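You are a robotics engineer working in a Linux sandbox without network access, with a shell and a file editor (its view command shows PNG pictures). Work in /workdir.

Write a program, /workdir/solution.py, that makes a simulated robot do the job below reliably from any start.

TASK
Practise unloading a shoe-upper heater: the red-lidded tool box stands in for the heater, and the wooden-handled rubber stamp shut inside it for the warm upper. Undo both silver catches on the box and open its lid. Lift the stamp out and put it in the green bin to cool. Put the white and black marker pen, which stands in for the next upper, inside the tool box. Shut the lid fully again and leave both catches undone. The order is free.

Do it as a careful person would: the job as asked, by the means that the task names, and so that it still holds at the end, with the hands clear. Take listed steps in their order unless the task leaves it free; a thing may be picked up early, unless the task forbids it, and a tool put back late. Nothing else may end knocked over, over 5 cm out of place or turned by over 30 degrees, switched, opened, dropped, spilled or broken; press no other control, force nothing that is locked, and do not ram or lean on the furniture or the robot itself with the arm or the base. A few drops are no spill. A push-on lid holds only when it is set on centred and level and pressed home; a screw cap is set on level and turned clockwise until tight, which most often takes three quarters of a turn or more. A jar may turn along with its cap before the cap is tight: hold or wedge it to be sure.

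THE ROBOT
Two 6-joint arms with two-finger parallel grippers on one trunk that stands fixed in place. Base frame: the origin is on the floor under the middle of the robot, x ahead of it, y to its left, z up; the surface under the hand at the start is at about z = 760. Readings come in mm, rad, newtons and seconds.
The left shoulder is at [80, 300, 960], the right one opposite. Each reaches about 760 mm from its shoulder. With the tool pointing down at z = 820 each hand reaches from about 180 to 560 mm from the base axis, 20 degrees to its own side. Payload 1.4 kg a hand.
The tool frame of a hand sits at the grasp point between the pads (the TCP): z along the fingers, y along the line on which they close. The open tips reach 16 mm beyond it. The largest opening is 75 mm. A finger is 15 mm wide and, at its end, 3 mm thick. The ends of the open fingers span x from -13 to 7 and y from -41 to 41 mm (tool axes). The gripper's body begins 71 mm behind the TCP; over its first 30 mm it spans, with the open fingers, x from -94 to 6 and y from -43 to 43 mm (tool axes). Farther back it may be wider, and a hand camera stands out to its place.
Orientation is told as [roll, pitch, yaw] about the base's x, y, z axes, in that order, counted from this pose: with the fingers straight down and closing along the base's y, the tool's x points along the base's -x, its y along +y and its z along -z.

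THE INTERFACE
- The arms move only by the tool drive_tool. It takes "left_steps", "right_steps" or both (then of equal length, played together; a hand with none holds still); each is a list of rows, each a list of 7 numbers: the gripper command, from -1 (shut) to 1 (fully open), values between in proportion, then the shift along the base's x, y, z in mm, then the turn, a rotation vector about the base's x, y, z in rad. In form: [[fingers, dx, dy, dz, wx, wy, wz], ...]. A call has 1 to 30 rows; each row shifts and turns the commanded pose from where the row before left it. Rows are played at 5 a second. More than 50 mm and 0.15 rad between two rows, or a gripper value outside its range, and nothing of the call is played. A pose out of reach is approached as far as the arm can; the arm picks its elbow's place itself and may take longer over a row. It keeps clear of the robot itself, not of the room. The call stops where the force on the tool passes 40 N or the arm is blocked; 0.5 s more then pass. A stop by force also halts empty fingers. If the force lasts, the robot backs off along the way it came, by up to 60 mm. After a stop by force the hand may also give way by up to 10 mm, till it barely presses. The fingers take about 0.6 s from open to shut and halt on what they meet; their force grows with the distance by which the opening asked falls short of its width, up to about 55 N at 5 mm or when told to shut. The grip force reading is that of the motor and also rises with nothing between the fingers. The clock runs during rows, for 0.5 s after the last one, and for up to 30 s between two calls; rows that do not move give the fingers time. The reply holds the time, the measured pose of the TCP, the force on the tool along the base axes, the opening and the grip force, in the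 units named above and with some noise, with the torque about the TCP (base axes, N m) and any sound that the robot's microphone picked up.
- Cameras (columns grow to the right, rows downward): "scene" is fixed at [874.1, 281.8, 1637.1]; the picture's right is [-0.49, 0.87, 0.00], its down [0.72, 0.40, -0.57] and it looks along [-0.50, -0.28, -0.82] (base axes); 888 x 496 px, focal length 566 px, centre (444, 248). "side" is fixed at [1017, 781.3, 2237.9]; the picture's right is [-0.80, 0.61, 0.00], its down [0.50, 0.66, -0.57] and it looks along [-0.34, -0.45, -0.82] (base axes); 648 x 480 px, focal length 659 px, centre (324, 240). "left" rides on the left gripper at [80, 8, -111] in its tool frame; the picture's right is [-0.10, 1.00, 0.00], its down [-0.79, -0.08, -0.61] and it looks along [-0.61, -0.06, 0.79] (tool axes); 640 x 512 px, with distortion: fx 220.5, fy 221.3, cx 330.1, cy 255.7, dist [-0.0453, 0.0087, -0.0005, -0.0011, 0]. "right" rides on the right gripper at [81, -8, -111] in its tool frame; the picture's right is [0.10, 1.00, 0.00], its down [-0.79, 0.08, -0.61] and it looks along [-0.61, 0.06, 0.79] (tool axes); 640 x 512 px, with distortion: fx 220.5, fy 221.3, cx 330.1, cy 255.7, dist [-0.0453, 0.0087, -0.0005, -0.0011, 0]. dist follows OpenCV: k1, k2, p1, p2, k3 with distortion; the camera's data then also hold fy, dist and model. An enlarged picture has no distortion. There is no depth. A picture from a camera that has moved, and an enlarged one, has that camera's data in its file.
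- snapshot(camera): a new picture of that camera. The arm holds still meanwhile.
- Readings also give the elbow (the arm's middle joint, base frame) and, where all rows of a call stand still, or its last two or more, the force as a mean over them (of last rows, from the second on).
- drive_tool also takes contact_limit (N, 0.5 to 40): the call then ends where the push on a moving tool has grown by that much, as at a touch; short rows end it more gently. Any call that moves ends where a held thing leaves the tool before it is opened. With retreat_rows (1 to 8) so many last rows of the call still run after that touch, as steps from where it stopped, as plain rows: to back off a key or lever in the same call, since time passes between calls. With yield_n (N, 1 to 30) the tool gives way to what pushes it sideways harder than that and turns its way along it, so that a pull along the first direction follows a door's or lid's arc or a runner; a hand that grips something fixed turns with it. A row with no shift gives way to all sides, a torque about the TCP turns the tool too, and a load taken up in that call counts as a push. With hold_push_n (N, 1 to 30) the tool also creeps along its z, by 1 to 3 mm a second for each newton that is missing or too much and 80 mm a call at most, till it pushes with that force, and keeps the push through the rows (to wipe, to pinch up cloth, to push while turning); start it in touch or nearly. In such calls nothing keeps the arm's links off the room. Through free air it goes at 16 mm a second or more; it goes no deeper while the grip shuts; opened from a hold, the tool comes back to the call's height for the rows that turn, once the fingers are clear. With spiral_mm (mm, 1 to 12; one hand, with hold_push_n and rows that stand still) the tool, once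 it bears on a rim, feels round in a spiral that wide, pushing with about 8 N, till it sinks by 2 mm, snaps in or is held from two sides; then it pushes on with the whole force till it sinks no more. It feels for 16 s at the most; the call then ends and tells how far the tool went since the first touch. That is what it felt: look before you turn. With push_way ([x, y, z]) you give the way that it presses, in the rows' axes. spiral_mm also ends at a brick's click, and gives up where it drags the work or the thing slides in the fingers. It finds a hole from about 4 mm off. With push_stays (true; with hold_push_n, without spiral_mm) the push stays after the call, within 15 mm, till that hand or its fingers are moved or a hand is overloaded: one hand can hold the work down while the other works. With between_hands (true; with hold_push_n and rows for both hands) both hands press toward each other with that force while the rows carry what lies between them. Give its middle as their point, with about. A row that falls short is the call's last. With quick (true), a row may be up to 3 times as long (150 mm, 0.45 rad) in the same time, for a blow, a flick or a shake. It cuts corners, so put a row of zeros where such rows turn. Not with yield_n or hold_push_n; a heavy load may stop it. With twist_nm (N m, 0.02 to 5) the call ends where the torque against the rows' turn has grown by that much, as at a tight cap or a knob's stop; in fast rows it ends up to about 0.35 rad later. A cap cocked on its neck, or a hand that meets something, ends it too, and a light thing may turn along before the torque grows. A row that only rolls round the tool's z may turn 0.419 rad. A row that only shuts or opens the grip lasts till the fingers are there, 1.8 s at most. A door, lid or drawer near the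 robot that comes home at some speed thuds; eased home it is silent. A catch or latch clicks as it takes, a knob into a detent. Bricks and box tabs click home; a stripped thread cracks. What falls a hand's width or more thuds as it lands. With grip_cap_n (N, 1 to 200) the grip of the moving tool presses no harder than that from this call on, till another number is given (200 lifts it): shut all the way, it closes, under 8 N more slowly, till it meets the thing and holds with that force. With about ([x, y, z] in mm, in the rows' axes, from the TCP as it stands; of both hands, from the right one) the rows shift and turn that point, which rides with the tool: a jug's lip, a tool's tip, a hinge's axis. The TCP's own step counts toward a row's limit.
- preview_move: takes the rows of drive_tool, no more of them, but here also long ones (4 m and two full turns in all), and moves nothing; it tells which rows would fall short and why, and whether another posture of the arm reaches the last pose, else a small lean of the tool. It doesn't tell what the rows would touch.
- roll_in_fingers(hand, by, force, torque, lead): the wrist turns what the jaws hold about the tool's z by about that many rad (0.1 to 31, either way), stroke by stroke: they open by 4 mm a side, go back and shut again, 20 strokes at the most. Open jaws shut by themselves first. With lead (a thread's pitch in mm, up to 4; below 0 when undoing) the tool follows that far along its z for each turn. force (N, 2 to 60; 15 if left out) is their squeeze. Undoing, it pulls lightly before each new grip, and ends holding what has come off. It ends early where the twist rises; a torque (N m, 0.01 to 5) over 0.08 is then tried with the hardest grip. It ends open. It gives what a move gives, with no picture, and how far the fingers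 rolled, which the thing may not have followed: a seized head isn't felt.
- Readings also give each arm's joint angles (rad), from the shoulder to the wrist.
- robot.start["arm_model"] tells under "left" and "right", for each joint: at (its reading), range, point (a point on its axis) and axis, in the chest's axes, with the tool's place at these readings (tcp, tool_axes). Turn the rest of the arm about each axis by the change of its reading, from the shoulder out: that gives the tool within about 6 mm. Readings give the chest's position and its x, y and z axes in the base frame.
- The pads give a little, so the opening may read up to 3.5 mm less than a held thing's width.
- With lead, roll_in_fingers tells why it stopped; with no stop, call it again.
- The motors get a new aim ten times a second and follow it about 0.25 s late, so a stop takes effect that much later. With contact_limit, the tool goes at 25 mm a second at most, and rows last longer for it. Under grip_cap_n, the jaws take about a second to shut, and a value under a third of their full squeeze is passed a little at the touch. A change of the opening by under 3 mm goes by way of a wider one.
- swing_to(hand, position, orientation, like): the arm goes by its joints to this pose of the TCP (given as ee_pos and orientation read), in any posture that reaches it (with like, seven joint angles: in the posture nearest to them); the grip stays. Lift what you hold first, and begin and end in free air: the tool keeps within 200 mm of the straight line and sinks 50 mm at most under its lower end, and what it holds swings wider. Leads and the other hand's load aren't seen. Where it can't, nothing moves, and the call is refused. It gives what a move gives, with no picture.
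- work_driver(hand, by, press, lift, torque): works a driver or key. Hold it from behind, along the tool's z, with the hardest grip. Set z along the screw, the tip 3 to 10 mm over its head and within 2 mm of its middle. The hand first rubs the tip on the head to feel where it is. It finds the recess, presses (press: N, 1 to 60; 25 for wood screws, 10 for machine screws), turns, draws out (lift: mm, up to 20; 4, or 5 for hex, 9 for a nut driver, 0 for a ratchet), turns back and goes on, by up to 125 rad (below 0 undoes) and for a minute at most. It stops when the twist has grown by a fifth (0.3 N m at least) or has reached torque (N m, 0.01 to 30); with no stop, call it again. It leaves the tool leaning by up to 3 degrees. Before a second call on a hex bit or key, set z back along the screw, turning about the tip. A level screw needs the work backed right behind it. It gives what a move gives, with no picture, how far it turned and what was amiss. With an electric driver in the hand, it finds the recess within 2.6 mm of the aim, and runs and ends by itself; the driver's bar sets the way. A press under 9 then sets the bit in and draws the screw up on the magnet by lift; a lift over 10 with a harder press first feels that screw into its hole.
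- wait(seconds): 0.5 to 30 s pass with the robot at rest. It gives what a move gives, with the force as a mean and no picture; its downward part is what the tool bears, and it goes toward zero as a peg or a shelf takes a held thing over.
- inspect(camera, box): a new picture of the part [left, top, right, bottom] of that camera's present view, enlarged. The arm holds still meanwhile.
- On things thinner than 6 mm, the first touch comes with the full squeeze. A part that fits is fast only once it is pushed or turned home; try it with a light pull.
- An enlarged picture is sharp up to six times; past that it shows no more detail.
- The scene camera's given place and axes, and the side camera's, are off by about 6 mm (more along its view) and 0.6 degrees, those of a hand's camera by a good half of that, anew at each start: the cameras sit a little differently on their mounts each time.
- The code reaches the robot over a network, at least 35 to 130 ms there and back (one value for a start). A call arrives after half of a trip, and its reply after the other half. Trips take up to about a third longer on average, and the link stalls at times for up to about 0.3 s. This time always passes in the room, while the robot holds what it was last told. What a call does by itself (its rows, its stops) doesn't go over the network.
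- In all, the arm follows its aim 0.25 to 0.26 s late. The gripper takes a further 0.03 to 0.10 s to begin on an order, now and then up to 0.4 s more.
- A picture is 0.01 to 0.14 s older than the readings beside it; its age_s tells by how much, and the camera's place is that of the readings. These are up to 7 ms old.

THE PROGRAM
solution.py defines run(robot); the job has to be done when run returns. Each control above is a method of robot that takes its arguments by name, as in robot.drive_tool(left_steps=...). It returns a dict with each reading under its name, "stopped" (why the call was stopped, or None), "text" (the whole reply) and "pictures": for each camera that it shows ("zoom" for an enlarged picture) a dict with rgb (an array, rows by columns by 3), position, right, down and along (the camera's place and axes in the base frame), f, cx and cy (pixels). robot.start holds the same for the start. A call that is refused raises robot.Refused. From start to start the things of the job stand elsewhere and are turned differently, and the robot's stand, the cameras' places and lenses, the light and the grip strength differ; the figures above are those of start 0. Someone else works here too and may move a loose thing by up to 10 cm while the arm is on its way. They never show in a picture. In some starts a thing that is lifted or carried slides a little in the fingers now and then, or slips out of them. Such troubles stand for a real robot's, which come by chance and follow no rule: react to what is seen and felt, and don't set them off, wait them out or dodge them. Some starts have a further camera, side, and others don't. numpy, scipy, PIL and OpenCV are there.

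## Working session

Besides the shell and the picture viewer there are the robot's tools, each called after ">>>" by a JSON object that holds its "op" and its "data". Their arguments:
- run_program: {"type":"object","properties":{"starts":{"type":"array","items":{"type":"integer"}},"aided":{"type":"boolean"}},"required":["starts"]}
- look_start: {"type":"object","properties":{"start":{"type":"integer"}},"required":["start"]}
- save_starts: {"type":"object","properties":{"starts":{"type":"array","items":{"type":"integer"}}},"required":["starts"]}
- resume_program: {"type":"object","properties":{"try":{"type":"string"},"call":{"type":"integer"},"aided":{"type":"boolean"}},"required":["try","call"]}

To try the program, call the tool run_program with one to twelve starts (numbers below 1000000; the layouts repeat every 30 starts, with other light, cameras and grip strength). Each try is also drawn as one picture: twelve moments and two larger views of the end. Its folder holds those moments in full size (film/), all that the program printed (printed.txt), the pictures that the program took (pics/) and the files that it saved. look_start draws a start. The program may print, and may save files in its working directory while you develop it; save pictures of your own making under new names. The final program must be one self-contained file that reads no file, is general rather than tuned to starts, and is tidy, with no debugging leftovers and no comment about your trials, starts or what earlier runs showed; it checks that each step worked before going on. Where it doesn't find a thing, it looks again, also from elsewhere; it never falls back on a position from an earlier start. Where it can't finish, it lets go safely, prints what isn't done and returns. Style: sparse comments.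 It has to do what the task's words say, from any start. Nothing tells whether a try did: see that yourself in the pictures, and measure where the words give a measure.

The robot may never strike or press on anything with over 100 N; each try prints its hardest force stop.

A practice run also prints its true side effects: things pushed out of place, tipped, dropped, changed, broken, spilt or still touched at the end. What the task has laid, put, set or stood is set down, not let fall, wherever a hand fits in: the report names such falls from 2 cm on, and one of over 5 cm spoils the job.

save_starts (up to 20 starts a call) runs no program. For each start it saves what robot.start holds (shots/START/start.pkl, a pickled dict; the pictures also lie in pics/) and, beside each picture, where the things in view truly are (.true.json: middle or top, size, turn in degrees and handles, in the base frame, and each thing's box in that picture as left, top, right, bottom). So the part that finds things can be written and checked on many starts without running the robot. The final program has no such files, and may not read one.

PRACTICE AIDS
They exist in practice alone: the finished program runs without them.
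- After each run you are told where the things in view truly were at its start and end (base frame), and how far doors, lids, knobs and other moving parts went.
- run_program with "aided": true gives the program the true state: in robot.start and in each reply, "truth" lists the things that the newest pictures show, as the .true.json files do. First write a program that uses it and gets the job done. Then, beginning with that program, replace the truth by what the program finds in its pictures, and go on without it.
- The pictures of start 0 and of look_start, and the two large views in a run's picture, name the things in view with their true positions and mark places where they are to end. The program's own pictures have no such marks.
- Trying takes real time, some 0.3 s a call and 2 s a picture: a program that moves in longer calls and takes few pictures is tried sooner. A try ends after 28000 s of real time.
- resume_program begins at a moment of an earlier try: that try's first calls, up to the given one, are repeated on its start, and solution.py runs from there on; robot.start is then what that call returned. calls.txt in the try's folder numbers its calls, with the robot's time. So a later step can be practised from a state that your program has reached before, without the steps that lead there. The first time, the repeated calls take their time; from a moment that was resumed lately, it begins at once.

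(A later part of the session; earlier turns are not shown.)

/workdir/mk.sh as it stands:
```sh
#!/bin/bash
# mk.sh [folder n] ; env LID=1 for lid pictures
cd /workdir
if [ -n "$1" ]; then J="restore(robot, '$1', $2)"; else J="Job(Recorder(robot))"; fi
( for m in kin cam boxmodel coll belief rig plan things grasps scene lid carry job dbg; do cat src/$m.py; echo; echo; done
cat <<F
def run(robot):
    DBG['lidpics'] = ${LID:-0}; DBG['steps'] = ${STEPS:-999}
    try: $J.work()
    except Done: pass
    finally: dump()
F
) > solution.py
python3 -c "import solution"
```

```bash
cd /workdir && cat src/things.py src/belief.py src/coll.py
```

```text
def against_flanks(channel, cell, operation):
    """A channel over what is left of it once narrow light or dark stripes are wiped out."""
    disc = cv2.getStructuringElement(cv2.MORPH_ELLIPSE, (int(18 / cell) * 2 + 1,) * 2)
    return (channel + 8) / (cv2.morphologyEx(channel, operation, disc) + 8)


def pen_white(rgb, cell, on_bench):
    pale = ramp(np.ptp(rgb, axis=-1) / (rgb.max(-1) + 1), 0.36, 0.2)
    return pale * ramp(against_flanks(rgb[..., 2], cell, cv2.MORPH_OPEN), 1.3, 1.9) * ramp(rgb.max(-1), 70, 100)


def pen_black(rgb, cell, on_bench):
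    warmth = (rgb[..., :2].max(-1) - rgb[..., 2]) / (rgb.max(-1) + 15)
    grey = ramp(warmth / np.clip(np.percentile(warmth, 65), 0.2, 0.45), 0.7, 0.35) * ramp(warmth, -0.4, -0.25)
    darker = ramp(against_flanks(rgb[..., 0], cell, cv2.MORPH_CLOSE), 0.75, 0.55)
    return grey * ramp(rgb.max(-1), 170, 110) * np.where(on_bench, 1, (1 + darker) / 2)


def stamp_wood(rgb, cell, on_bench):
    wood = woodness(rgb)
    hue = (rgb[..., 1] - rgb[..., 2]) / np.maximum(rgb[..., 0] - rgb[..., 2], 1)
    bench = on_bench & (wood > 0.9)
    usual = np.median(hue[bench]) if bench.mean() > 0.2 else 0.66
    return wood * np.where(on_bench, ramp(usual - hue, 0.06, 0.14), 1)


def bin_green(rgb, cell, on_bench):
    r, g, b = np.moveaxis(rgb, -1, 0)
    return ramp((g - r) / (g + 12), -0.03, 0.06) * ramp((g - b) / (g + 12), 0.1, 0.2)


def cuboid(low, high):
    return np.array(grid(*zip(low, high)), float).T


def turned_part(profile, axis):
    a = np.arange(12) * np.pi / 6
    return np.roll(np.vstack([np.c_[np.full(12, at), r * np.cos(a), r * np.sin(a)] for at, r in profile]), axis, 1)


def grid(*values):
    return [a.ravel() for a in np.meshgrid(*values, indexing="ij")]


class Shape:
    """parts: convex pieces by colour; rests: the poses in which it can lie; balls: its bulk; widths: in a sound grip."""

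    def __init__(self, name, size, parts, rests, balls=(), widths=None):
        self.name, self.size, self.parts, self.rests = name, size, parts, rests
        self.balls, self.widths = np.array(balls, float), widths


PEN = Shape(
    "marker pen", 70,
    {pen_white: [turned_part([(-59, 8.3), (21, 8.3)], 0)],
     pen_black: [turned_part([(24, 9), (66, 9)], 0), turned_part([(-68, 7), (-62, 7)], 0)]},
    [pose(p=[0, 0, 9])], [[x, 0, 0, 9] for x in range(-60, 61, 15)], (11, 22))
STAMP = Shape(
    "stamp", 50,
    {stamp_wood: [cuboid([-30, -15.5, -35], [30, 15.5, -17]), turned_part([(-17, 8), (0, 6.5)], 2),
                  turned_part([(0, 6.5), (17, 14), (24, 15), (32, 12.5), (38.5, 4)], 2)]},
    [pose(p=[0, 0, 39]), pose(turn([np.pi / 2, 0, 0]), [0, 0, 16]), pose(turn([0, 1.95, 0]), [0, 0, 23])],
    [[x, y, -29, 10] for x in (-22, 0, 22) for y in (-7, 7)] + [[0, 0, -5, 9], [0, 0, 23, 16]], (8, 40))
BIN = Shape(
    "green bin", 100,
    {bin_green: [cuboid([-48, -70, -35], [48, 68, -3]), cuboid([-54, 66, -10], [54, 74, 35]),
                 cuboid([-54, -72, -10], [-47, 74, 35]), cuboid([47, -72, -10], [54, 74, 35])]},
    [pose(p=[0, 0, 35])])
BIN_HALF, BIN_HEIGHT, FLOOR = np.array([55.0, 75.0]), 70.0, 4.0


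def first_hit(blocks, eye, rays):
    """How far each ray runs before it meets a block."""
    nearest = np.full(rays.shape[:-1], np.inf)
    for into, half in blocks:
        start, way = apply(into, eye), rays @ into[:3, :3].T + 1e-9
        t0, t1 = (-half - start) / way, (half - start) / way
        enter, leave = np.minimum(t0, t1).max(-1), np.maximum(t0, t1).min(-1)
        nearest = np.where((enter < leave) & (enter > 0), np.minimum(nearest, enter), nearest)
    return nearest


def evidence_for(shape, view, points, cell, blocks):
    """For each colour of a shape, from -1 to 1, whether a grid of points shows it; 0 where they are hidden."""
    pixels = view.project(points)
    hit = first_hit(blocks, view.eye, unit(points - view.eye))
    shown = view.shows(pixels, 1) & (hit > np.linalg.norm(points - view.eye, axis=-1))
    on_bench = ndimage.binary_dilation(np.isinf(hit), iterations=int(6 / cell))
    rgb = view.sample(pixels)
    return [np.float32((2 * colour(rgb, cell, on_bench) - 1) * shown) for colour in shape.parts], shown


def silhouette(pieces, size):
    mask = np.zeros((size, size), np.uint8)
    for pixels in pieces:
        cv2.fillConvexPoly(mask, cv2.convexHull(np.int32((pixels + size // 2) * 16)), 1, cv2.LINE_8, 4)
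    return mask


def fringe(mask, cell):
    away = cv2.distanceTransform(1 - mask, cv2.DIST_L2, 3) * cell
    return (away > 3.5) & (away < 14)


class Patch:
    """The part of a view round a point, straightened and to scale."""

    def __init__(self, shape, view, point, blocks):
        self.shape, self.cell, self.size = shape, shape.size / 55, 181
        self.into = inverse(pose(axes(point - view.eye, view.T[:3, 1]), view.eye))
        distance = np.linalg.norm(point - view.eye)
        self.focal = distance / self.cell
        u, v = np.meshgrid(*[np.arange(self.size) - self.size // 2] * 2)
        rays = unit(np.stack([u, v, np.full(u.shape, self.focal)], -1)) @ self.into[:3, :3]
        depth = np.minimum(distance, (TABLE_Z + 10 - view.eye[2]) / np.minimum(rays[..., 2:], -1e-3))
        self.evidence, self.shown = evidence_for(shape, view, view.eye + rays * depth, self.cell, blocks)
        self.weight = min(1.0, 300 / distance)

    def masks(self, T):
        local = [[apply(self.into @ T, piece) for piece in pieces] for pieces in self.shape.parts.values()]
        masks = [silhouette([p[:, :2] / p[:, 2:] * self.focal for p in pieces], self.size) for pieces in local]
        return [mask * (sum(masks) == 1) for mask in masks]

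    def score(self, T):
        return self.weight * sum(cv2.mean(e, mask)[0] * cv2.countNonZero(mask) for e, mask in zip(self.evidence, self.masks(T)))

    def tally(self, T):
        """For each colour: the area that shows it as expected, the area that shows or spills over, the whole area."""
        leeway = np.stack(grid([0, -3, 3, -6, 6], [0, -3, 3, -6, 6]), 1) @ self.into[:2, :3]
        masks = self.masks(max(shifted(T, leeway), key=self.score))
        around = fringe(np.max(masks, 0), self.cell)
        return self.weight * np.array([
            [(e[mask > 0] >= 0).sum() - (~self.shown[mask > 0]).sum(),
             self.shown[mask > 0].sum() + (e[around & fringe(mask, self.cell)] > 0).sum(), mask.sum()]
            for e, mask in zip(self.evidence, masks)])


def resting(place, rest):
    return pose(turn([0, 0, place[2]]), [place[0], place[1], TABLE_Z]) @ rest


def likely_places(shape, views, blocks, middle, reach):
    """Peaks of the match between the views, laid flat on the bench, and the shape from above."""
    cell = shape.size / 20
    x, y = np.meshgrid(*[np.arange(m - reach - shape.size, m + reach + shape.size, cell) for m in middle[:2]])
    points = np.stack([x, y, np.full(x.shape, TABLE_Z + min(rest[2, 3] for rest in shape.rests))], -1)
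    evidence = sum(np.array(evidence_for(shape, view, points, cell, blocks)[0]).clip(0) for view in views)
    yaws, scores = np.radians(np.arange(0, 360, 10)), []
    for yaw in yaws:
        T = resting([0, 0, yaw], shape.rests[0])
        masks = [silhouette([apply(T, piece)[:, :2] / cell for piece in pieces], 53) for pieces in shape.parts.values()]
        scores.append(sum(cv2.filter2D(e, -1, np.float32(mask - 0.6 * fringe(mask, cell))) for e, mask in zip(evidence, masks)))
    best = np.max(scores, 0) * (np.hypot(x - middle[0], y - middle[1]) < reach)
    peaks = np.argwhere((best == ndimage.maximum_filter(best, 25)) & (best > 0.3 * best.max()) & (best > 0))
    peaks = sorted(map(tuple, peaks), key=lambda peak: -best[peak])[:5]
    return [np.array([x[peak], y[peak], yaws[np.argmax([score[peak] for score in scores])]]) for peak in peaks]


def climb(score, place, steps, size):
    best = score(place)
    ways = np.array([[1, 0, 0], [0, 1, 0], [0.7, 0.7, 0], [0.7, -0.7, 0], [0, 0, 1.5 / size]])
    for step in steps:
        for _ in range(8):
            tries = place + step * np.vstack([ways, -ways])
            scores = [score(p) for p in tries]
            if max(scores) <= best:
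                break
            best, place = max(scores), tries[np.argmax(scores)]
    return best, place


def fit_shape(shape, views, blocks, guess, rests, yaws, least_match):
    """The pose near a guess that covers a thing's colours best, and from 0 to 1 how surely it is that thing."""
    floor = FLOOR * (distance_to(blocks, np.r_[guess[:2], TABLE_Z + 2]) < 0) * UP
    patches = [Patch(shape, view, resting(guess, shape.rests[-1])[:3, 3] + floor, blocks) for view in views]
    fits = []
    for rest in rests:
        def score(place):
            T = shifted(resting(place, rest), floor)
            return sum(patch.score(T) for patch in patches)

        _, place = max((climb(score, guess + [0, 0, yaw], (9, 4), shape.size) for yaw in yaws), key=lambda fit: fit[0])
        value, place = climb(score, place, (2, 0.7), shape.size)
        fits.append((value * (1.0 if rest is shape.rests[0] else 0.9), shifted(resting(place, rest), floor)))
    value, T = max(fits, key=lambda fit: fit[0])
    right, shown, whole = sum(patch.tally(T) for patch in patches).T
    match, share = np.exp(np.log((right + 0.03 * whole) / (shown + 0.06 * whole)).mean()), right.sum() / whole.sum()
    note(f"   {shape.name} {T[:3, 3]} match {match:.2f} share {share:.2f}", [int(fit[0]) for fit in fits], level=2, cand=(T, match, share))
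    return T, match * share ** 0.3 * (match > least_match and share > 0.2)


def find(shape, views, blocks, middle, reach, last=None):
    """The pose of a thing at rest within reach of a point, or None. Its last pose has a head start."""
    yaws = [0.0] if len(shape.parts) > 1 else np.arange(8) * np.pi / 4
    fits = [(None, 1e-9)] + [fit_shape(shape, views, blocks, guess, shape.rests, yaws, 0.64)
                             for guess in likely_places(shape, views, blocks, middle, reach)]
    if last is not None:
        rest = max(shape.rests, key=lambda rest: np.abs(rest[2, :3]) @ np.abs(last[2, :3]))
        level = np.abs(rest[2, ::2]).argmin() * 2
        yaw = np.arctan2(*last[1::-1, level]) - np.arctan2(*rest[1::-1, level])
        T, sureness = fit_shape(shape, views, blocks, np.r_[last[:2, 3], yaw], [rest], [0.0], 0.55)
        fits.append((T, 1.2 * sureness))
    return max(fits, key=lambda fit: fit[1])[0]
CAMERA_MOUNT = {"left": nudge([80.4, 7.7, -110.9, -0.4965, -0.5473, 1.602]),
                "right": nudge([80.7, -7.8, -110.4, -0.534, -0.4838, 1.4155])}
# The open left gripper's outline as its own camera sees it, in the tool frame; the right is its mirror image.
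GRIPPER_OUTLINE = [
    [[6.6, -62.4, -60.6], [6.1, -62.9, -53.4], [7.4, -45.0, -15.4], [6.3, -43.6, -4.9], [6.8, -40.2, 12.5]],
    [[5.7, -40.9, 15.5], [5.8, -37.8, 15.8]],
    [[3.5, -37.6, 15.6], [-6.4, -37.3, 13.9], [-47.9, -37.4, -45.2]],
    [[-38.8, 37.4, -34.8], [-5.8, 36.9, 12.6], [4.6, 37.3, 14.5]],
    [[5.9, 37.9, 15.8], [5.3, 40.8, 15.6]],
    [[6.8, 40.1, 11.9], [6.4, 43.4, -5.3], [7.9, 44.4, -15.1], [6.8, 59.9, -49.4], [6.4, 60.6, -69.3]],
    [[-0.3, -19.0, -70.5], [0.0, 0.5, -70.7]],
    [[0.4, 5.4, -59.7], [0.3, 26.4, -59.7]],
    [[-36.7, -27.7, -101.9], [-36.7, -27.7, -92.2]],
    [[-36.8, 27.4, -93.1], [-36.8, 27.4, -102.4]]]


def gripper_edges(hand):
    pieces = [np.linspace(p, q, int(np.clip(np.linalg.norm(np.subtract(q, p)) / 3, 2, 8)) + 1)
              for line in GRIPPER_OUTLINE for p, q in zip(line, line[1:])]
    a, b = np.vstack([p[1:] for p in pieces]), np.vstack([p[:-1] for p in pieces])
    if hand == "right":
        a, b = b * [1, -1, 1], a * [1, -1, 1]
    return a, b, np.full(len(a), HAND_EDGE)


class Belief:
    """Kalman filter over the box's place, its lid's angle and the errors of arms and cameras."""

    PLAY = np.array([1.8, 1.8, 1.8, 0.005, 0.005, 0.005])

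    def __init__(self):
        spreads = {"box": [15, 15, 0.06], "lid": [0.002]}
        for camera in ("scene", "side"):
            spreads[camera] = [4, 4, 7, 0.007, 0.007, 0.007]
        for hand in SIDE:
            spreads[hand, "joints"] = np.radians([0.8, 0.9, 0.9, 2.2, 1.8, 3.5])
            spreads[hand, "root"] = [3, 3, 2]
            spreads[hand, "mount"] = [2.5, 2.5, 4.5, 0.004, 0.004, 0.004]
            spreads[hand, "play"] = self.PLAY
        ends = np.cumsum([len(s) for s in spreads.values()])
        self.part = {key: slice(end - len(s), end) for (key, s), end in zip(spreads.items(), ends)}
        self.x = np.zeros(ends[-1])
        self.P = np.diag(np.concatenate(list(spreads.values())) ** 2.0)
        self.seen_at = {hand: np.zeros(6) for hand in SIDE}

    def box_at(self, x):
        bx, by, yaw = x[self.part["box"]]
        return pose(turn([0, 0, yaw]), [bx, by, TABLE_Z])

    @property
    def box(self):
        return self.box_at(self.x)

    @property
    def lid(self):
        return self.x[self.part["lid"]][0]

    def reset(self, key, value, spread):
        part = self.part[key]
        self.x[part] = value
        self.P[part, :] = self.P[:, part] = 0
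        self.loosen(key, spread)

    def loosen(self, key, spread):
        self.P[self.part[key], self.part[key]] += np.diag(np.square(spread))

    def likeness(self, hand, q):
        return 0.9 * np.exp(-np.sum((q - self.seen_at[hand]) ** 2, axis=-1) / 0.8)

    def tool(self, hand, q, x=None, play=None):
        """Where the tool truly is when the joints read q."""
        x = self.x if x is None else x
        play = self.likeness(hand, q) if play is None else play
        T = shifted(tool_pose(hand, q + x[self.part[hand, "joints"]]), x[self.part[hand, "root"]])
        return T @ nudge(play * x[self.part[hand, "play"]])

    def reading_for(self, hand, T):
        """The joint readings at which the tool truly is at T."""
        offsets = self.x[self.part[hand, "joints"]]
        T = shifted(T, -self.x[self.part[hand, "root"]])
        play = self.likeness(hand, joints_for(hand, T)[0] - offsets) * self.x[self.part[hand, "play"]]
        return joints_for(hand, T @ inverse(nudge(play)))[0] - offsets

    def absorb(self, G, change, information):
        S = G @ self.P @ G.T
        gain = self.P @ G.T
        self.x = self.x + gain @ np.linalg.solve(S, change)
        self.P = self.P - gain @ np.linalg.solve(information @ S + np.eye(len(S)), information) @ gain.T
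        self.P = (self.P + self.P.T) / 2

    def see_gripper(self, hand, view):
        part = self.part[hand, "mount"]
        edges = gripper_edges(hand)
        change, information, _, share = fit_edges(
            view, lambda x: edges,
            lambda x, points, kind: apply(inverse(CAMERA_MOUNT[hand] @ nudge(self.x[part] + x)), points),
            self.P[part, part], 20)
        if share > 0.7:
            self.absorb(np.eye(len(self.x))[part], change, information)
        return share > 0.7

    def camera_model(self, camera, view, q):
        """The camera's pose as a function of the state."""
        if camera not in SIDE:
            given = view.T
            return lambda x: given @ nudge(x[self.part[camera]])
        part, keep = self.part[camera, "play"], self.likeness(camera, q)
        self.x[part] *= keep
        self.P[part, :] *= keep
        self.P[:, part] *= keep
        self.loosen((camera, "play"), self.PLAY * np.sqrt(1 - keep ** 2))
        self.seen_at[camera] = q
        return lambda x: self.tool(camera, q, x, 1.0) @ CAMERA_MOUNT[camera] @ nudge(x[self.part[camera, "mount"]])

    def see_box(self, camera_at, view):
        start, lid = inverse(self.box) @ camera_at(self.x), self.lid
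        _, G = slopes(lambda x: np.r_[nudge_of(inverse(self.box_at(x) @ start) @ camera_at(x)), x[self.part["lid"]]],
                      self.x)
        prior = G @ self.P @ G.T

        def placed(x, points, kind):
            points = np.where(kind[:, None] == BODY_EDGE, points, apply(lid_pose(x[6]), points))
            return apply(inverse(start @ nudge(x)), points)

        fits = [fit_edges(view, lambda x: box_edges((start @ nudge(x))[:3, 3], lid + x[6]), placed, prior, reach)
                for reach in (12, 45)]
        change, information, count, share = max(fits, key=lambda fit: fit[2])
        surprise = change @ np.linalg.solve(prior, change)
        good = count >= 25 and share >= 0.5 and (surprise < 60 or share > 0.7)
        note(f"   fit n={count} share={share:.2f} surprise={surprise:.0f} d={change[:3].round(1)} {np.degrees(change[3:]).round(1)}")
        if good:
            self.absorb(G, change, information)
        return good


def plan_view(view, image, low, high, z, cell):
    """An image resampled on a level grid (rows along y), and where the picture shows that grid."""
    x, y = np.meshgrid(np.arange(low[0], high[0], cell), np.arange(low[1], high[1], cell))
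    pixels = view.project(np.stack([x, y, np.full(x.shape, z)], -1))
    return view.sample(pixels, image), view.shows(pixels)


def find_box(views):
    """x, y and yaw of the largest lid-shaped red patch, with its front toward the robot."""
    low, high, cell = np.array([0.0, -800.0]), np.array([1200.0, 800.0]), 8.0
    evidence = 0
    for view in views:
        red, shown = plan_view(view, redness(view.soft), low, high, TABLE_Z + 160, cell)
        evidence = evidence + (2 * red - 1) * shown
    x, y = np.meshgrid(*[np.arange(-36, 37) * cell] * 2)
    best = (0.0, None)
    for yaw in np.radians(np.arange(0, 180, 2.5)):
        along, across = x * np.cos(yaw) + y * np.sin(yaw), y * np.cos(yaw) - x * np.sin(yaw)
        out = np.maximum(np.abs(along) - BOX_HALF[0], np.abs(across) - BOX_HALF[1])
        kernel = np.clip(-out / 10, -1, 1) * (out < 35)
        score = cv2.filter2D(np.float32(evidence), -1, np.float32(kernel / np.abs(kernel).sum()))
        row, col = np.unravel_index(score.argmax(), score.shape)
        if score[row, col] > best[0]:
            place = low + cell * np.array([col, row])
            away = place @ [-np.sin(yaw), np.cos(yaw)] > 0
            best = (score[row, col], np.r_[place, yaw if away else yaw - np.pi])
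    return best[1] if best[0] > 0.35 * len(views) else None
FINGER_BALLS = np.array([
    [3, 1.5, 12, 4], [2, 2, 2, 5], [-8, 2, 0, 5], [1, 3, -12, 6], [-11, 3, -12, 6], [-23, 3, -14, 6],
    [-2, 7, -28, 9], [-20, 7, -28, 9], [-38, 7, -30, 9], [-5, 12, -48, 12], [-30, 12, -50, 12],
    [-55, 12, -50, 12], [-80, 12, -61, 12], [-5, 14, -62, 12]], float)
HAND_BALLS = np.array(
    [[x, y, -76, 14] for x in (-82, -57, -32, -7) for y in (-32, 0, 32)]
    + [[-44, 0, z, 32] for z in (-105, -135, -166)] + [[-85, 0, -105, 17]]
    + [[x, 0, -119, 10] for x in (5, 25, 45, 65)] + [[88, 0, -120, 22]], float)
WRIST_BALLS = np.array([[-40, 0, 0, 35], [-62, 0, 0, 38], [-45, 0, -40, 34], [0, 0, -74, 44]], float)
FOREARM_BALLS = np.array([[0, 0, 0, 48], [-45, 0, 45, 42], [-38, 0, 90, 36], [-28, 0, 130, 34],
                          [-19, 0, 170, 34], [-9, 0, 210, 36]], float)
UPPER_BALLS = np.array([[0, 0, z, 38] for z in (110, 160, 210)], float)
FINGERS = 2 * len(FINGER_BALLS)


def tool_balls(opening, load=None):
    finger = FINGER_BALLS + [0, opening / 2, 0, 0]
    return np.vstack([finger, finger * [1, -1, 1, 1]] + ([] if load is None else [load]) + [HAND_BALLS])


def arm_balls(hand, q, opening, load=None):
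    """Centres and radii of balls that cover the arm: fingers first, then what they hold."""
    parts = list(zip(arm_frames(hand, q)[::-1], (tool_balls(opening, load), WRIST_BALLS, FOREARM_BALLS, UPPER_BALLS)))
    centres = [balls[:, :3] @ np.swapaxes(T[..., :3, :3], -1, -2) + T[..., None, :3, 3] for T, balls in parts]
    return np.concatenate(centres, -2), np.concatenate([balls[:, 3] for _, balls in parts])


def block(T, low, high):
    low, high = np.array(low, float), np.array(high, float)
    return inverse(T @ pose(p=(low + high) / 2)), (high - low) / 2


def distance_to(blocks, points):
    flat = points.reshape(-1, 3)
    nearest = np.full(len(flat), np.inf)
    for into, half in blocks:
        x, y, z = np.abs(into[:3, :3] @ flat.T + into[:3, 3:]) - half[:, None]
        outside = np.sqrt(np.maximum(x, 0) ** 2 + np.maximum(y, 0) ** 2 + np.maximum(z, 0) ** 2)
        nearest = np.minimum(nearest, outside + np.minimum(np.maximum(np.maximum(x, y), z), 0))
    return nearest.reshape(points.shape[:-1])


def hide_arm(view, centres, radii):
    """Marks in a view what an arm covers."""
    local = apply(inverse(view.T), centres)
    pixels = view.pixels_of(local)
    sizes = radii * view.focal[0] / np.maximum(local[:, 2], 1) + 4
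    ahead = local[:, 2] > radii + 35
    for (u, v), size in zip(pixels[ahead], sizes[ahead]):
        cv2.circle(view.hidden, (int(u), int(v)), int(size), 1.0, -1)
    for finger in np.split(np.arange(FINGERS), 2):
        if ahead[finger].all():
            cv2.fillConvexPoly(view.hidden, cv2.convexHull(np.int32(pixels[finger])), 1.0)
```

```bash
cd /workdir && ./mk.sh && cat src/kin.py src/cam.py | head -200; cat tools/prod.py; cat tools/t8.py; cat tools/ed.py
```

```text
from collections import namedtuple
from itertools import product

import cv2
import numpy as np
from scipy import ndimage
from scipy.sparse import csgraph
from scipy.spatial.transform import Rotation

SIDE = {"left": 1.0, "right": -1.0}
UPPER_ARM, FOREARM, FOREARM_BEND, WRIST_LINK = 264.0, 252.2, 0.2402, 74.0
WRIST_IN_TOOL = np.array([-44.0, 0.0, -166.3])
JOINT_LOW = np.array([-2.583, -1.536, 0.035, -1.536, 0.035, -2.059])
JOINT_HIGH = np.array([3.019, 2.059, 3.054, 1.536, 3.107, 2.059])
UP = np.array([0.0, 0.0, 1.0])


def unit(v):
    v = np.asarray(v, float)
    return v / np.maximum(np.linalg.norm(v, axis=-1, keepdims=True), 1e-9)


def turn(rotvec):
    return Rotation.from_rotvec(rotvec).as_matrix()


def turn_of(R):
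    return Rotation.from_matrix(R).as_rotvec()


def pose(R=np.eye(3), p=np.zeros(3)):
    R, p = np.asarray(R, float), np.asarray(p, float)
    T = np.zeros(np.broadcast_shapes(R.shape[:-2], p.shape[:-1]) + (4, 4))
    T[..., :3, :3], T[..., :3, 3], T[..., 3, 3] = R, p, 1
    return T


def inverse(T):
    R = np.swapaxes(T[..., :3, :3], -1, -2)
    return pose(R, -(R @ T[..., :3, 3:])[..., 0])


def apply(T, points):
    return np.asarray(points, float) @ T[:3, :3].T + T[:3, 3]


def shifted(T, by):
    return pose(T[..., :3, :3], T[..., :3, 3] + by)


def axes(z, y):
    """Tool axes with the fingers along z, closing as nearly as possible along y."""
    z = unit(z)
    x = unit(np.cross(y, z))
    return np.stack(np.broadcast_arrays(x, np.cross(z, x), z), -1)


def arm_root(hand):
    return np.array([60.0, 300.0 * SIDE[hand], 960.0])


def arm_frames(hand, q):
    """Poses of the upper arm, forearm, wrist link and tool, each with z along the link."""
    q = np.asarray(q, float)
    s = SIDE[hand]
    az = -s * q[..., 0]
    zero = np.zeros_like(az)
    out = np.stack([np.cos(az), np.sin(az), zero], -1)
    across = np.stack([-np.sin(az), np.cos(az), zero], -1)

    def link(angle):
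        sin, cos = np.sin(angle)[..., None], np.cos(angle)[..., None]
        return np.stack([cos * out - sin * UP, across, sin * out + cos * UP], -1)

    upper = link(q[..., 1])
    fore = link(q[..., 1] + q[..., 2] - FOREARM_BEND)
    wrist = link(q[..., 1] + q[..., 2] + q[..., 3])
    shoulder = arm_root(hand) + 20 * out
    elbow = shoulder + UPPER_ARM * upper[..., 2]
    centre = elbow + FOREARM * fore[..., 2] + WRIST_LINK * wrist[..., 2]
    yaw, roll = (s * (q[..., 4] - np.pi / 2))[..., None], (-s * q[..., 5])[..., None]
    z = np.cos(yaw) * wrist[..., 2] + np.sin(yaw) * across
    y0 = np.cos(yaw) * across - np.sin(yaw) * wrist[..., 2]
    x = np.cos(roll) * wrist[..., 0] + np.sin(roll) * y0
    tool = np.stack([x, np.cross(z, x), z], -1)
    return (pose(upper, shoulder), pose(fore, elbow), pose(wrist, centre),
            pose(tool, centre - tool @ WRIST_IN_TOOL))


def tool_pose(hand, q):
    return arm_frames(hand, q)[3]


def joints_for(hand, T):
    """Elbow-up joint angles for tool poses, and how far (rad) they keep from any limit."""
    s = SIDE[hand]
    R = T[..., :3, :3]
    centre = T[..., :3, 3] + R @ WRIST_IN_TOOL - arm_root(hand)
    az = np.arctan2(centre[..., 1], centre[..., 0])
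    zero = np.zeros_like(az)
    out = np.stack([np.cos(az), np.sin(az), zero], -1)
    across = np.stack([-np.sin(az), np.cos(az), zero], -1)
    z = R[..., 2]
    pitch = np.arctan2((z * out).sum(-1), z[..., 2])
    pitch = np.where(pitch < -1.0, pitch + 2 * np.pi, pitch)
    yaw = np.arcsin(np.clip((z * across).sum(-1), -1, 1))
    x0 = np.cos(pitch)[..., None] * out - np.sin(pitch)[..., None] * UP
    roll = np.arctan2((R[..., 0] * np.cross(z, x0)).sum(-1), (R[..., 0] * x0).sum(-1))
    radius = np.hypot(centre[..., 0], centre[..., 1])
    r = radius - 20 - WRIST_LINK * np.sin(pitch)
    h = centre[..., 2] - WRIST_LINK * np.cos(pitch)
    cos = (r * r + h * h - UPPER_ARM ** 2 - FOREARM ** 2) / (2 * UPPER_ARM * FOREARM)
    bend = np.arccos(np.clip(cos, -1, 1))
    lift = np.arctan2(r, h) - np.arctan2(FOREARM * np.sin(bend), UPPER_ARM + FOREARM * np.cos(bend))
    elbow = bend + FOREARM_BEND
    q = np.stack([-s * az, lift, elbow, pitch - lift - elbow, np.pi / 2 + s * yaw, -s * roll], -1)
    slack = np.minimum(q - JOINT_LOW, JOINT_HIGH - q).min(-1)
    slack = np.minimum(slack, np.where(cos > 1, -0.25 - (cos - 1), bend - 0.25))
    return q, np.minimum(slack, (radius - 60) / 200)
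class View:
    """A picture with its lens and the camera's pose T."""

    def __init__(self, picture):
        self.rgb = np.ascontiguousarray(np.asarray(picture["rgb"])[..., :3])
        self.soft = cv2.GaussianBlur(self.rgb.astype(np.float32), (0, 0), 0.8)
        self.hidden = np.zeros(self.rgb.shape[:2], np.float32)
        self.size = np.array(self.rgb.shape[1::-1])
        self.focal = np.array([picture["f"], picture.get("fy", picture["f"])], float)
        self.centre = np.array([picture["cx"], picture["cy"]], float) - 0.5
        self.dist = np.array(picture.get("dist", np.zeros(5)), float)
        R = np.stack([picture[k] for k in ("right", "down", "along")], 1)
        self.T = pose(turn(turn_of(R)), picture["position"])

    @property
    def eye(self):
        return self.T[:3, 3]

    def pixels_of(self, local):
        depth = np.maximum(local[..., 2], 1e-3)
        x, y = local[..., 0] / depth, local[..., 1] / depth
        shrink = np.minimum(1, 3.0 / np.maximum(np.hypot(x, y), 1e-9))
        x, y = x * shrink, y * shrink
        k1, k2, p1, p2 = self.dist[:4]
        rr = x * x + y * y
        gain = 1 + k1 * rr + k2 * rr * rr
        bent = np.stack([x * gain + 2 * p1 * x * y + p2 * (rr + 2 * x * x),
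                         y * gain + 2 * p2 * x * y + p1 * (rr + 2 * y * y)], -1)
        return bent * self.focal + self.centre

    def project(self, points):
        return self.pixels_of((np.asarray(points, float) - self.eye) @ self.T[:3, :3])

    def shows(self, pixels, border=0):
        inside = ((pixels >= border) & (pixels <= self.size - 1 - border)).all(-1)
        return inside & (self.sample(pixels, self.hidden) < 0.5)

    def rays(self, pixels):
        flat = ((np.asarray(pixels, float) - self.centre) / self.focal).reshape(-1, 1, 2)
        xy = cv2.undistortPoints(flat, np.eye(3), self.dist)[:, 0]
        return unit(np.c_[xy, np.ones(len(xy))]) @ self.T[:3, :3].T

    def on_plane(self, pixels, z):
        rays = self.rays(pixels)
        return self.eye + rays * ((z - self.eye[2]) / np.minimum(rays[:, 2:], -1e-3))

    def sample(self, pixels, image=None):
        image = self.soft if image is None else image
        where = [pixels[..., 1], pixels[..., 0]]
        if image.ndim == 2:
            return ndimage.map_coordinates(image, where, order=1, mode="nearest")
        return np.stack([self.sample(pixels, image[..., c]) for c in range(image.shape[2])], -1)


def ramp(x, low, high):
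    return np.clip((x - low) / (high - low), 0, 1)


def redness(rgb):
    r, g, b = np.moveaxis(rgb, -1, 0)
    return ramp((r - g - 0.7 * np.maximum(g - b, 0)) / (r + 12), 0.10, 0.22)


def woodness(rgb):
    r, g, b = np.moveaxis(rgb, -1, 0)
    return ramp((np.minimum(r, g) - b) / (r + 12), 0.06, 0.2) * (1 - redness(rgb)) * (1 - greenness(rgb))


def greenness(rgb):
    r, g, b = np.moveaxis(rgb, -1, 0)
    return ramp((g - np.maximum(r, b)) / (g + 12), 0.10, 0.2)


def darkness(rgb):
    top = rgb.max(-1)
    return ramp(top, 125, 85) * ramp((top - rgb.min(-1)) / (top + 12), 0.36, 0.22)
from common import *
import os
def note(*a,level=1,**k): 
    if VERB[0]>=level and a: print(*a)
VERB=[0]
for m in ['cam','boxmodel','coll','belief','rig','plan','things','grasps','scene','lid','carry','job']:
    if os.path.exists(f'/workdir/src/{m}.py'): exec(compile(open(f'/workdir/src/{m}.py').read(),f'/workdir/src/{m}.py','exec'))
def calib(s):
    B,log=pickle.load(open(f'/workdir/runs/008_start{s}/log.pkl','rb'))
    return B@pose(p=[0,-3.5,0]),log
def Q(r,h): return np.delete(r[h+'_joint angles'],2)
class Fake:
    def __init__(s,d): s.start=dict(d)
def fakejob(s):
    d,T=load(s); B=trueB(T); f=Fake(d)
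    for h in SIDE: f.start[h+'_joint angles']=np.insert(REST,2,0)
    j=Scene(f); j.belief.reset('box',[*B[:2,3],np.arctan2(B[1,0],B[0,0])],[1,1,.01]); return j,d,T,B
def frame(t,z): return pose(turn([0,0,np.radians(t['yaw'])]),[*t['centre'][:2],z])
def fakescene(s):
    j,d,T,B=fakejob(s)
    j.where[PEN]=frame(T['marker pen'],769); j.where[BIN]=frame(T['counting bin'],795); j.where[STAMP]=B@pose(p=[50,0,43])
    j.bench_views=[View(d['pictures'][c]) for c in j.rig.fixed_cameras]
    return j
def off(*a): return ''
def truth(*a): return ''
def runviews(run,start=None):
    d=rundir(run)
    L=pickle.load(open(d+'/log.pkl','rb'))
    fs=sorted(f for f in glob.glob(d+'/pics/*.png') if not f.split('/')[-1].startswith('000'))
    snaps=[i for i,c in enumerate(L['calls']) if c[0] in('snapshot','inspect')]
    n0=min([int(os.path.basename(f)[:-5]) for f in glob.glob(d+'/[0-9]*.ckpt')]+[10**6])%10**6
    fs=fs[-len(snaps):]; out=[]
    for v in L['views']:
        k=[j for j,i in enumerate(snaps) if i<=v['n']-n0 and L['calls'][i][1]['camera']==v['camera']]
        f=fs[k[-1]] if k else d+f"/pics/000_{v['camera']}.png"
        out.append(dict(v,file=f,call=L['calls'][snaps[k[-1]] if k else 0][2]))
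    return out
def mkview(v):
    w=View(pic(v['file'])); w.T=v['T']
    for h in SIDE: hide_arm(w,*arm_balls(h,v['q'][h],v['op'][h],v.get('load',{}).get(h)))
    return w
def draw(im,w,shape,T,col):
    m=np.zeros(im.shape[:2],np.uint8)
    for pieces in shape.parts.values():
        m[:]=0
        for p in pieces: cv2.fillConvexPoly(m,cv2.convexHull(np.int32(w.project(apply(T,p))+.5)),1)
        cv2.drawContours(im,cv2.findContours(m,cv2.RETR_LIST,cv2.CHAIN_APPROX_NONE)[0],-1,col,1)
from prod import *
for s in range(30):
    j=fakescene(s); out=f'{s:2d} '
    for a in (0,LID_OPEN):
        c,h,w,I=min(grasp_options(j,PEN,a),key=lambda o:o[0].min()); k=c.argmin()
        g=[v[k%(len(c)//2)] for v in grid([-45, -22, 0, 22, 45], np.arange(-50, 51, 10), np.arange(-25, 26, 5),[0, 180], np.arange(-30, 31, 10))]
        out+=f' | {c[k]:4.1f} al {I[k,0,3]:3.0f} pitch {np.degrees(np.arcsin(-w[k,0,2,0])):3.0f} lean {g[2]:3d} skew {g[4]:3d}'
    print(out)
def sub(f,a,b):
    f='/workdir/src/'+f+'.py' if '/' not in f else f
    s=open(f).read(); assert s.count(a)==1,(f,s.count(a),a); open(f,'w').write(s.replace(a,b))
```

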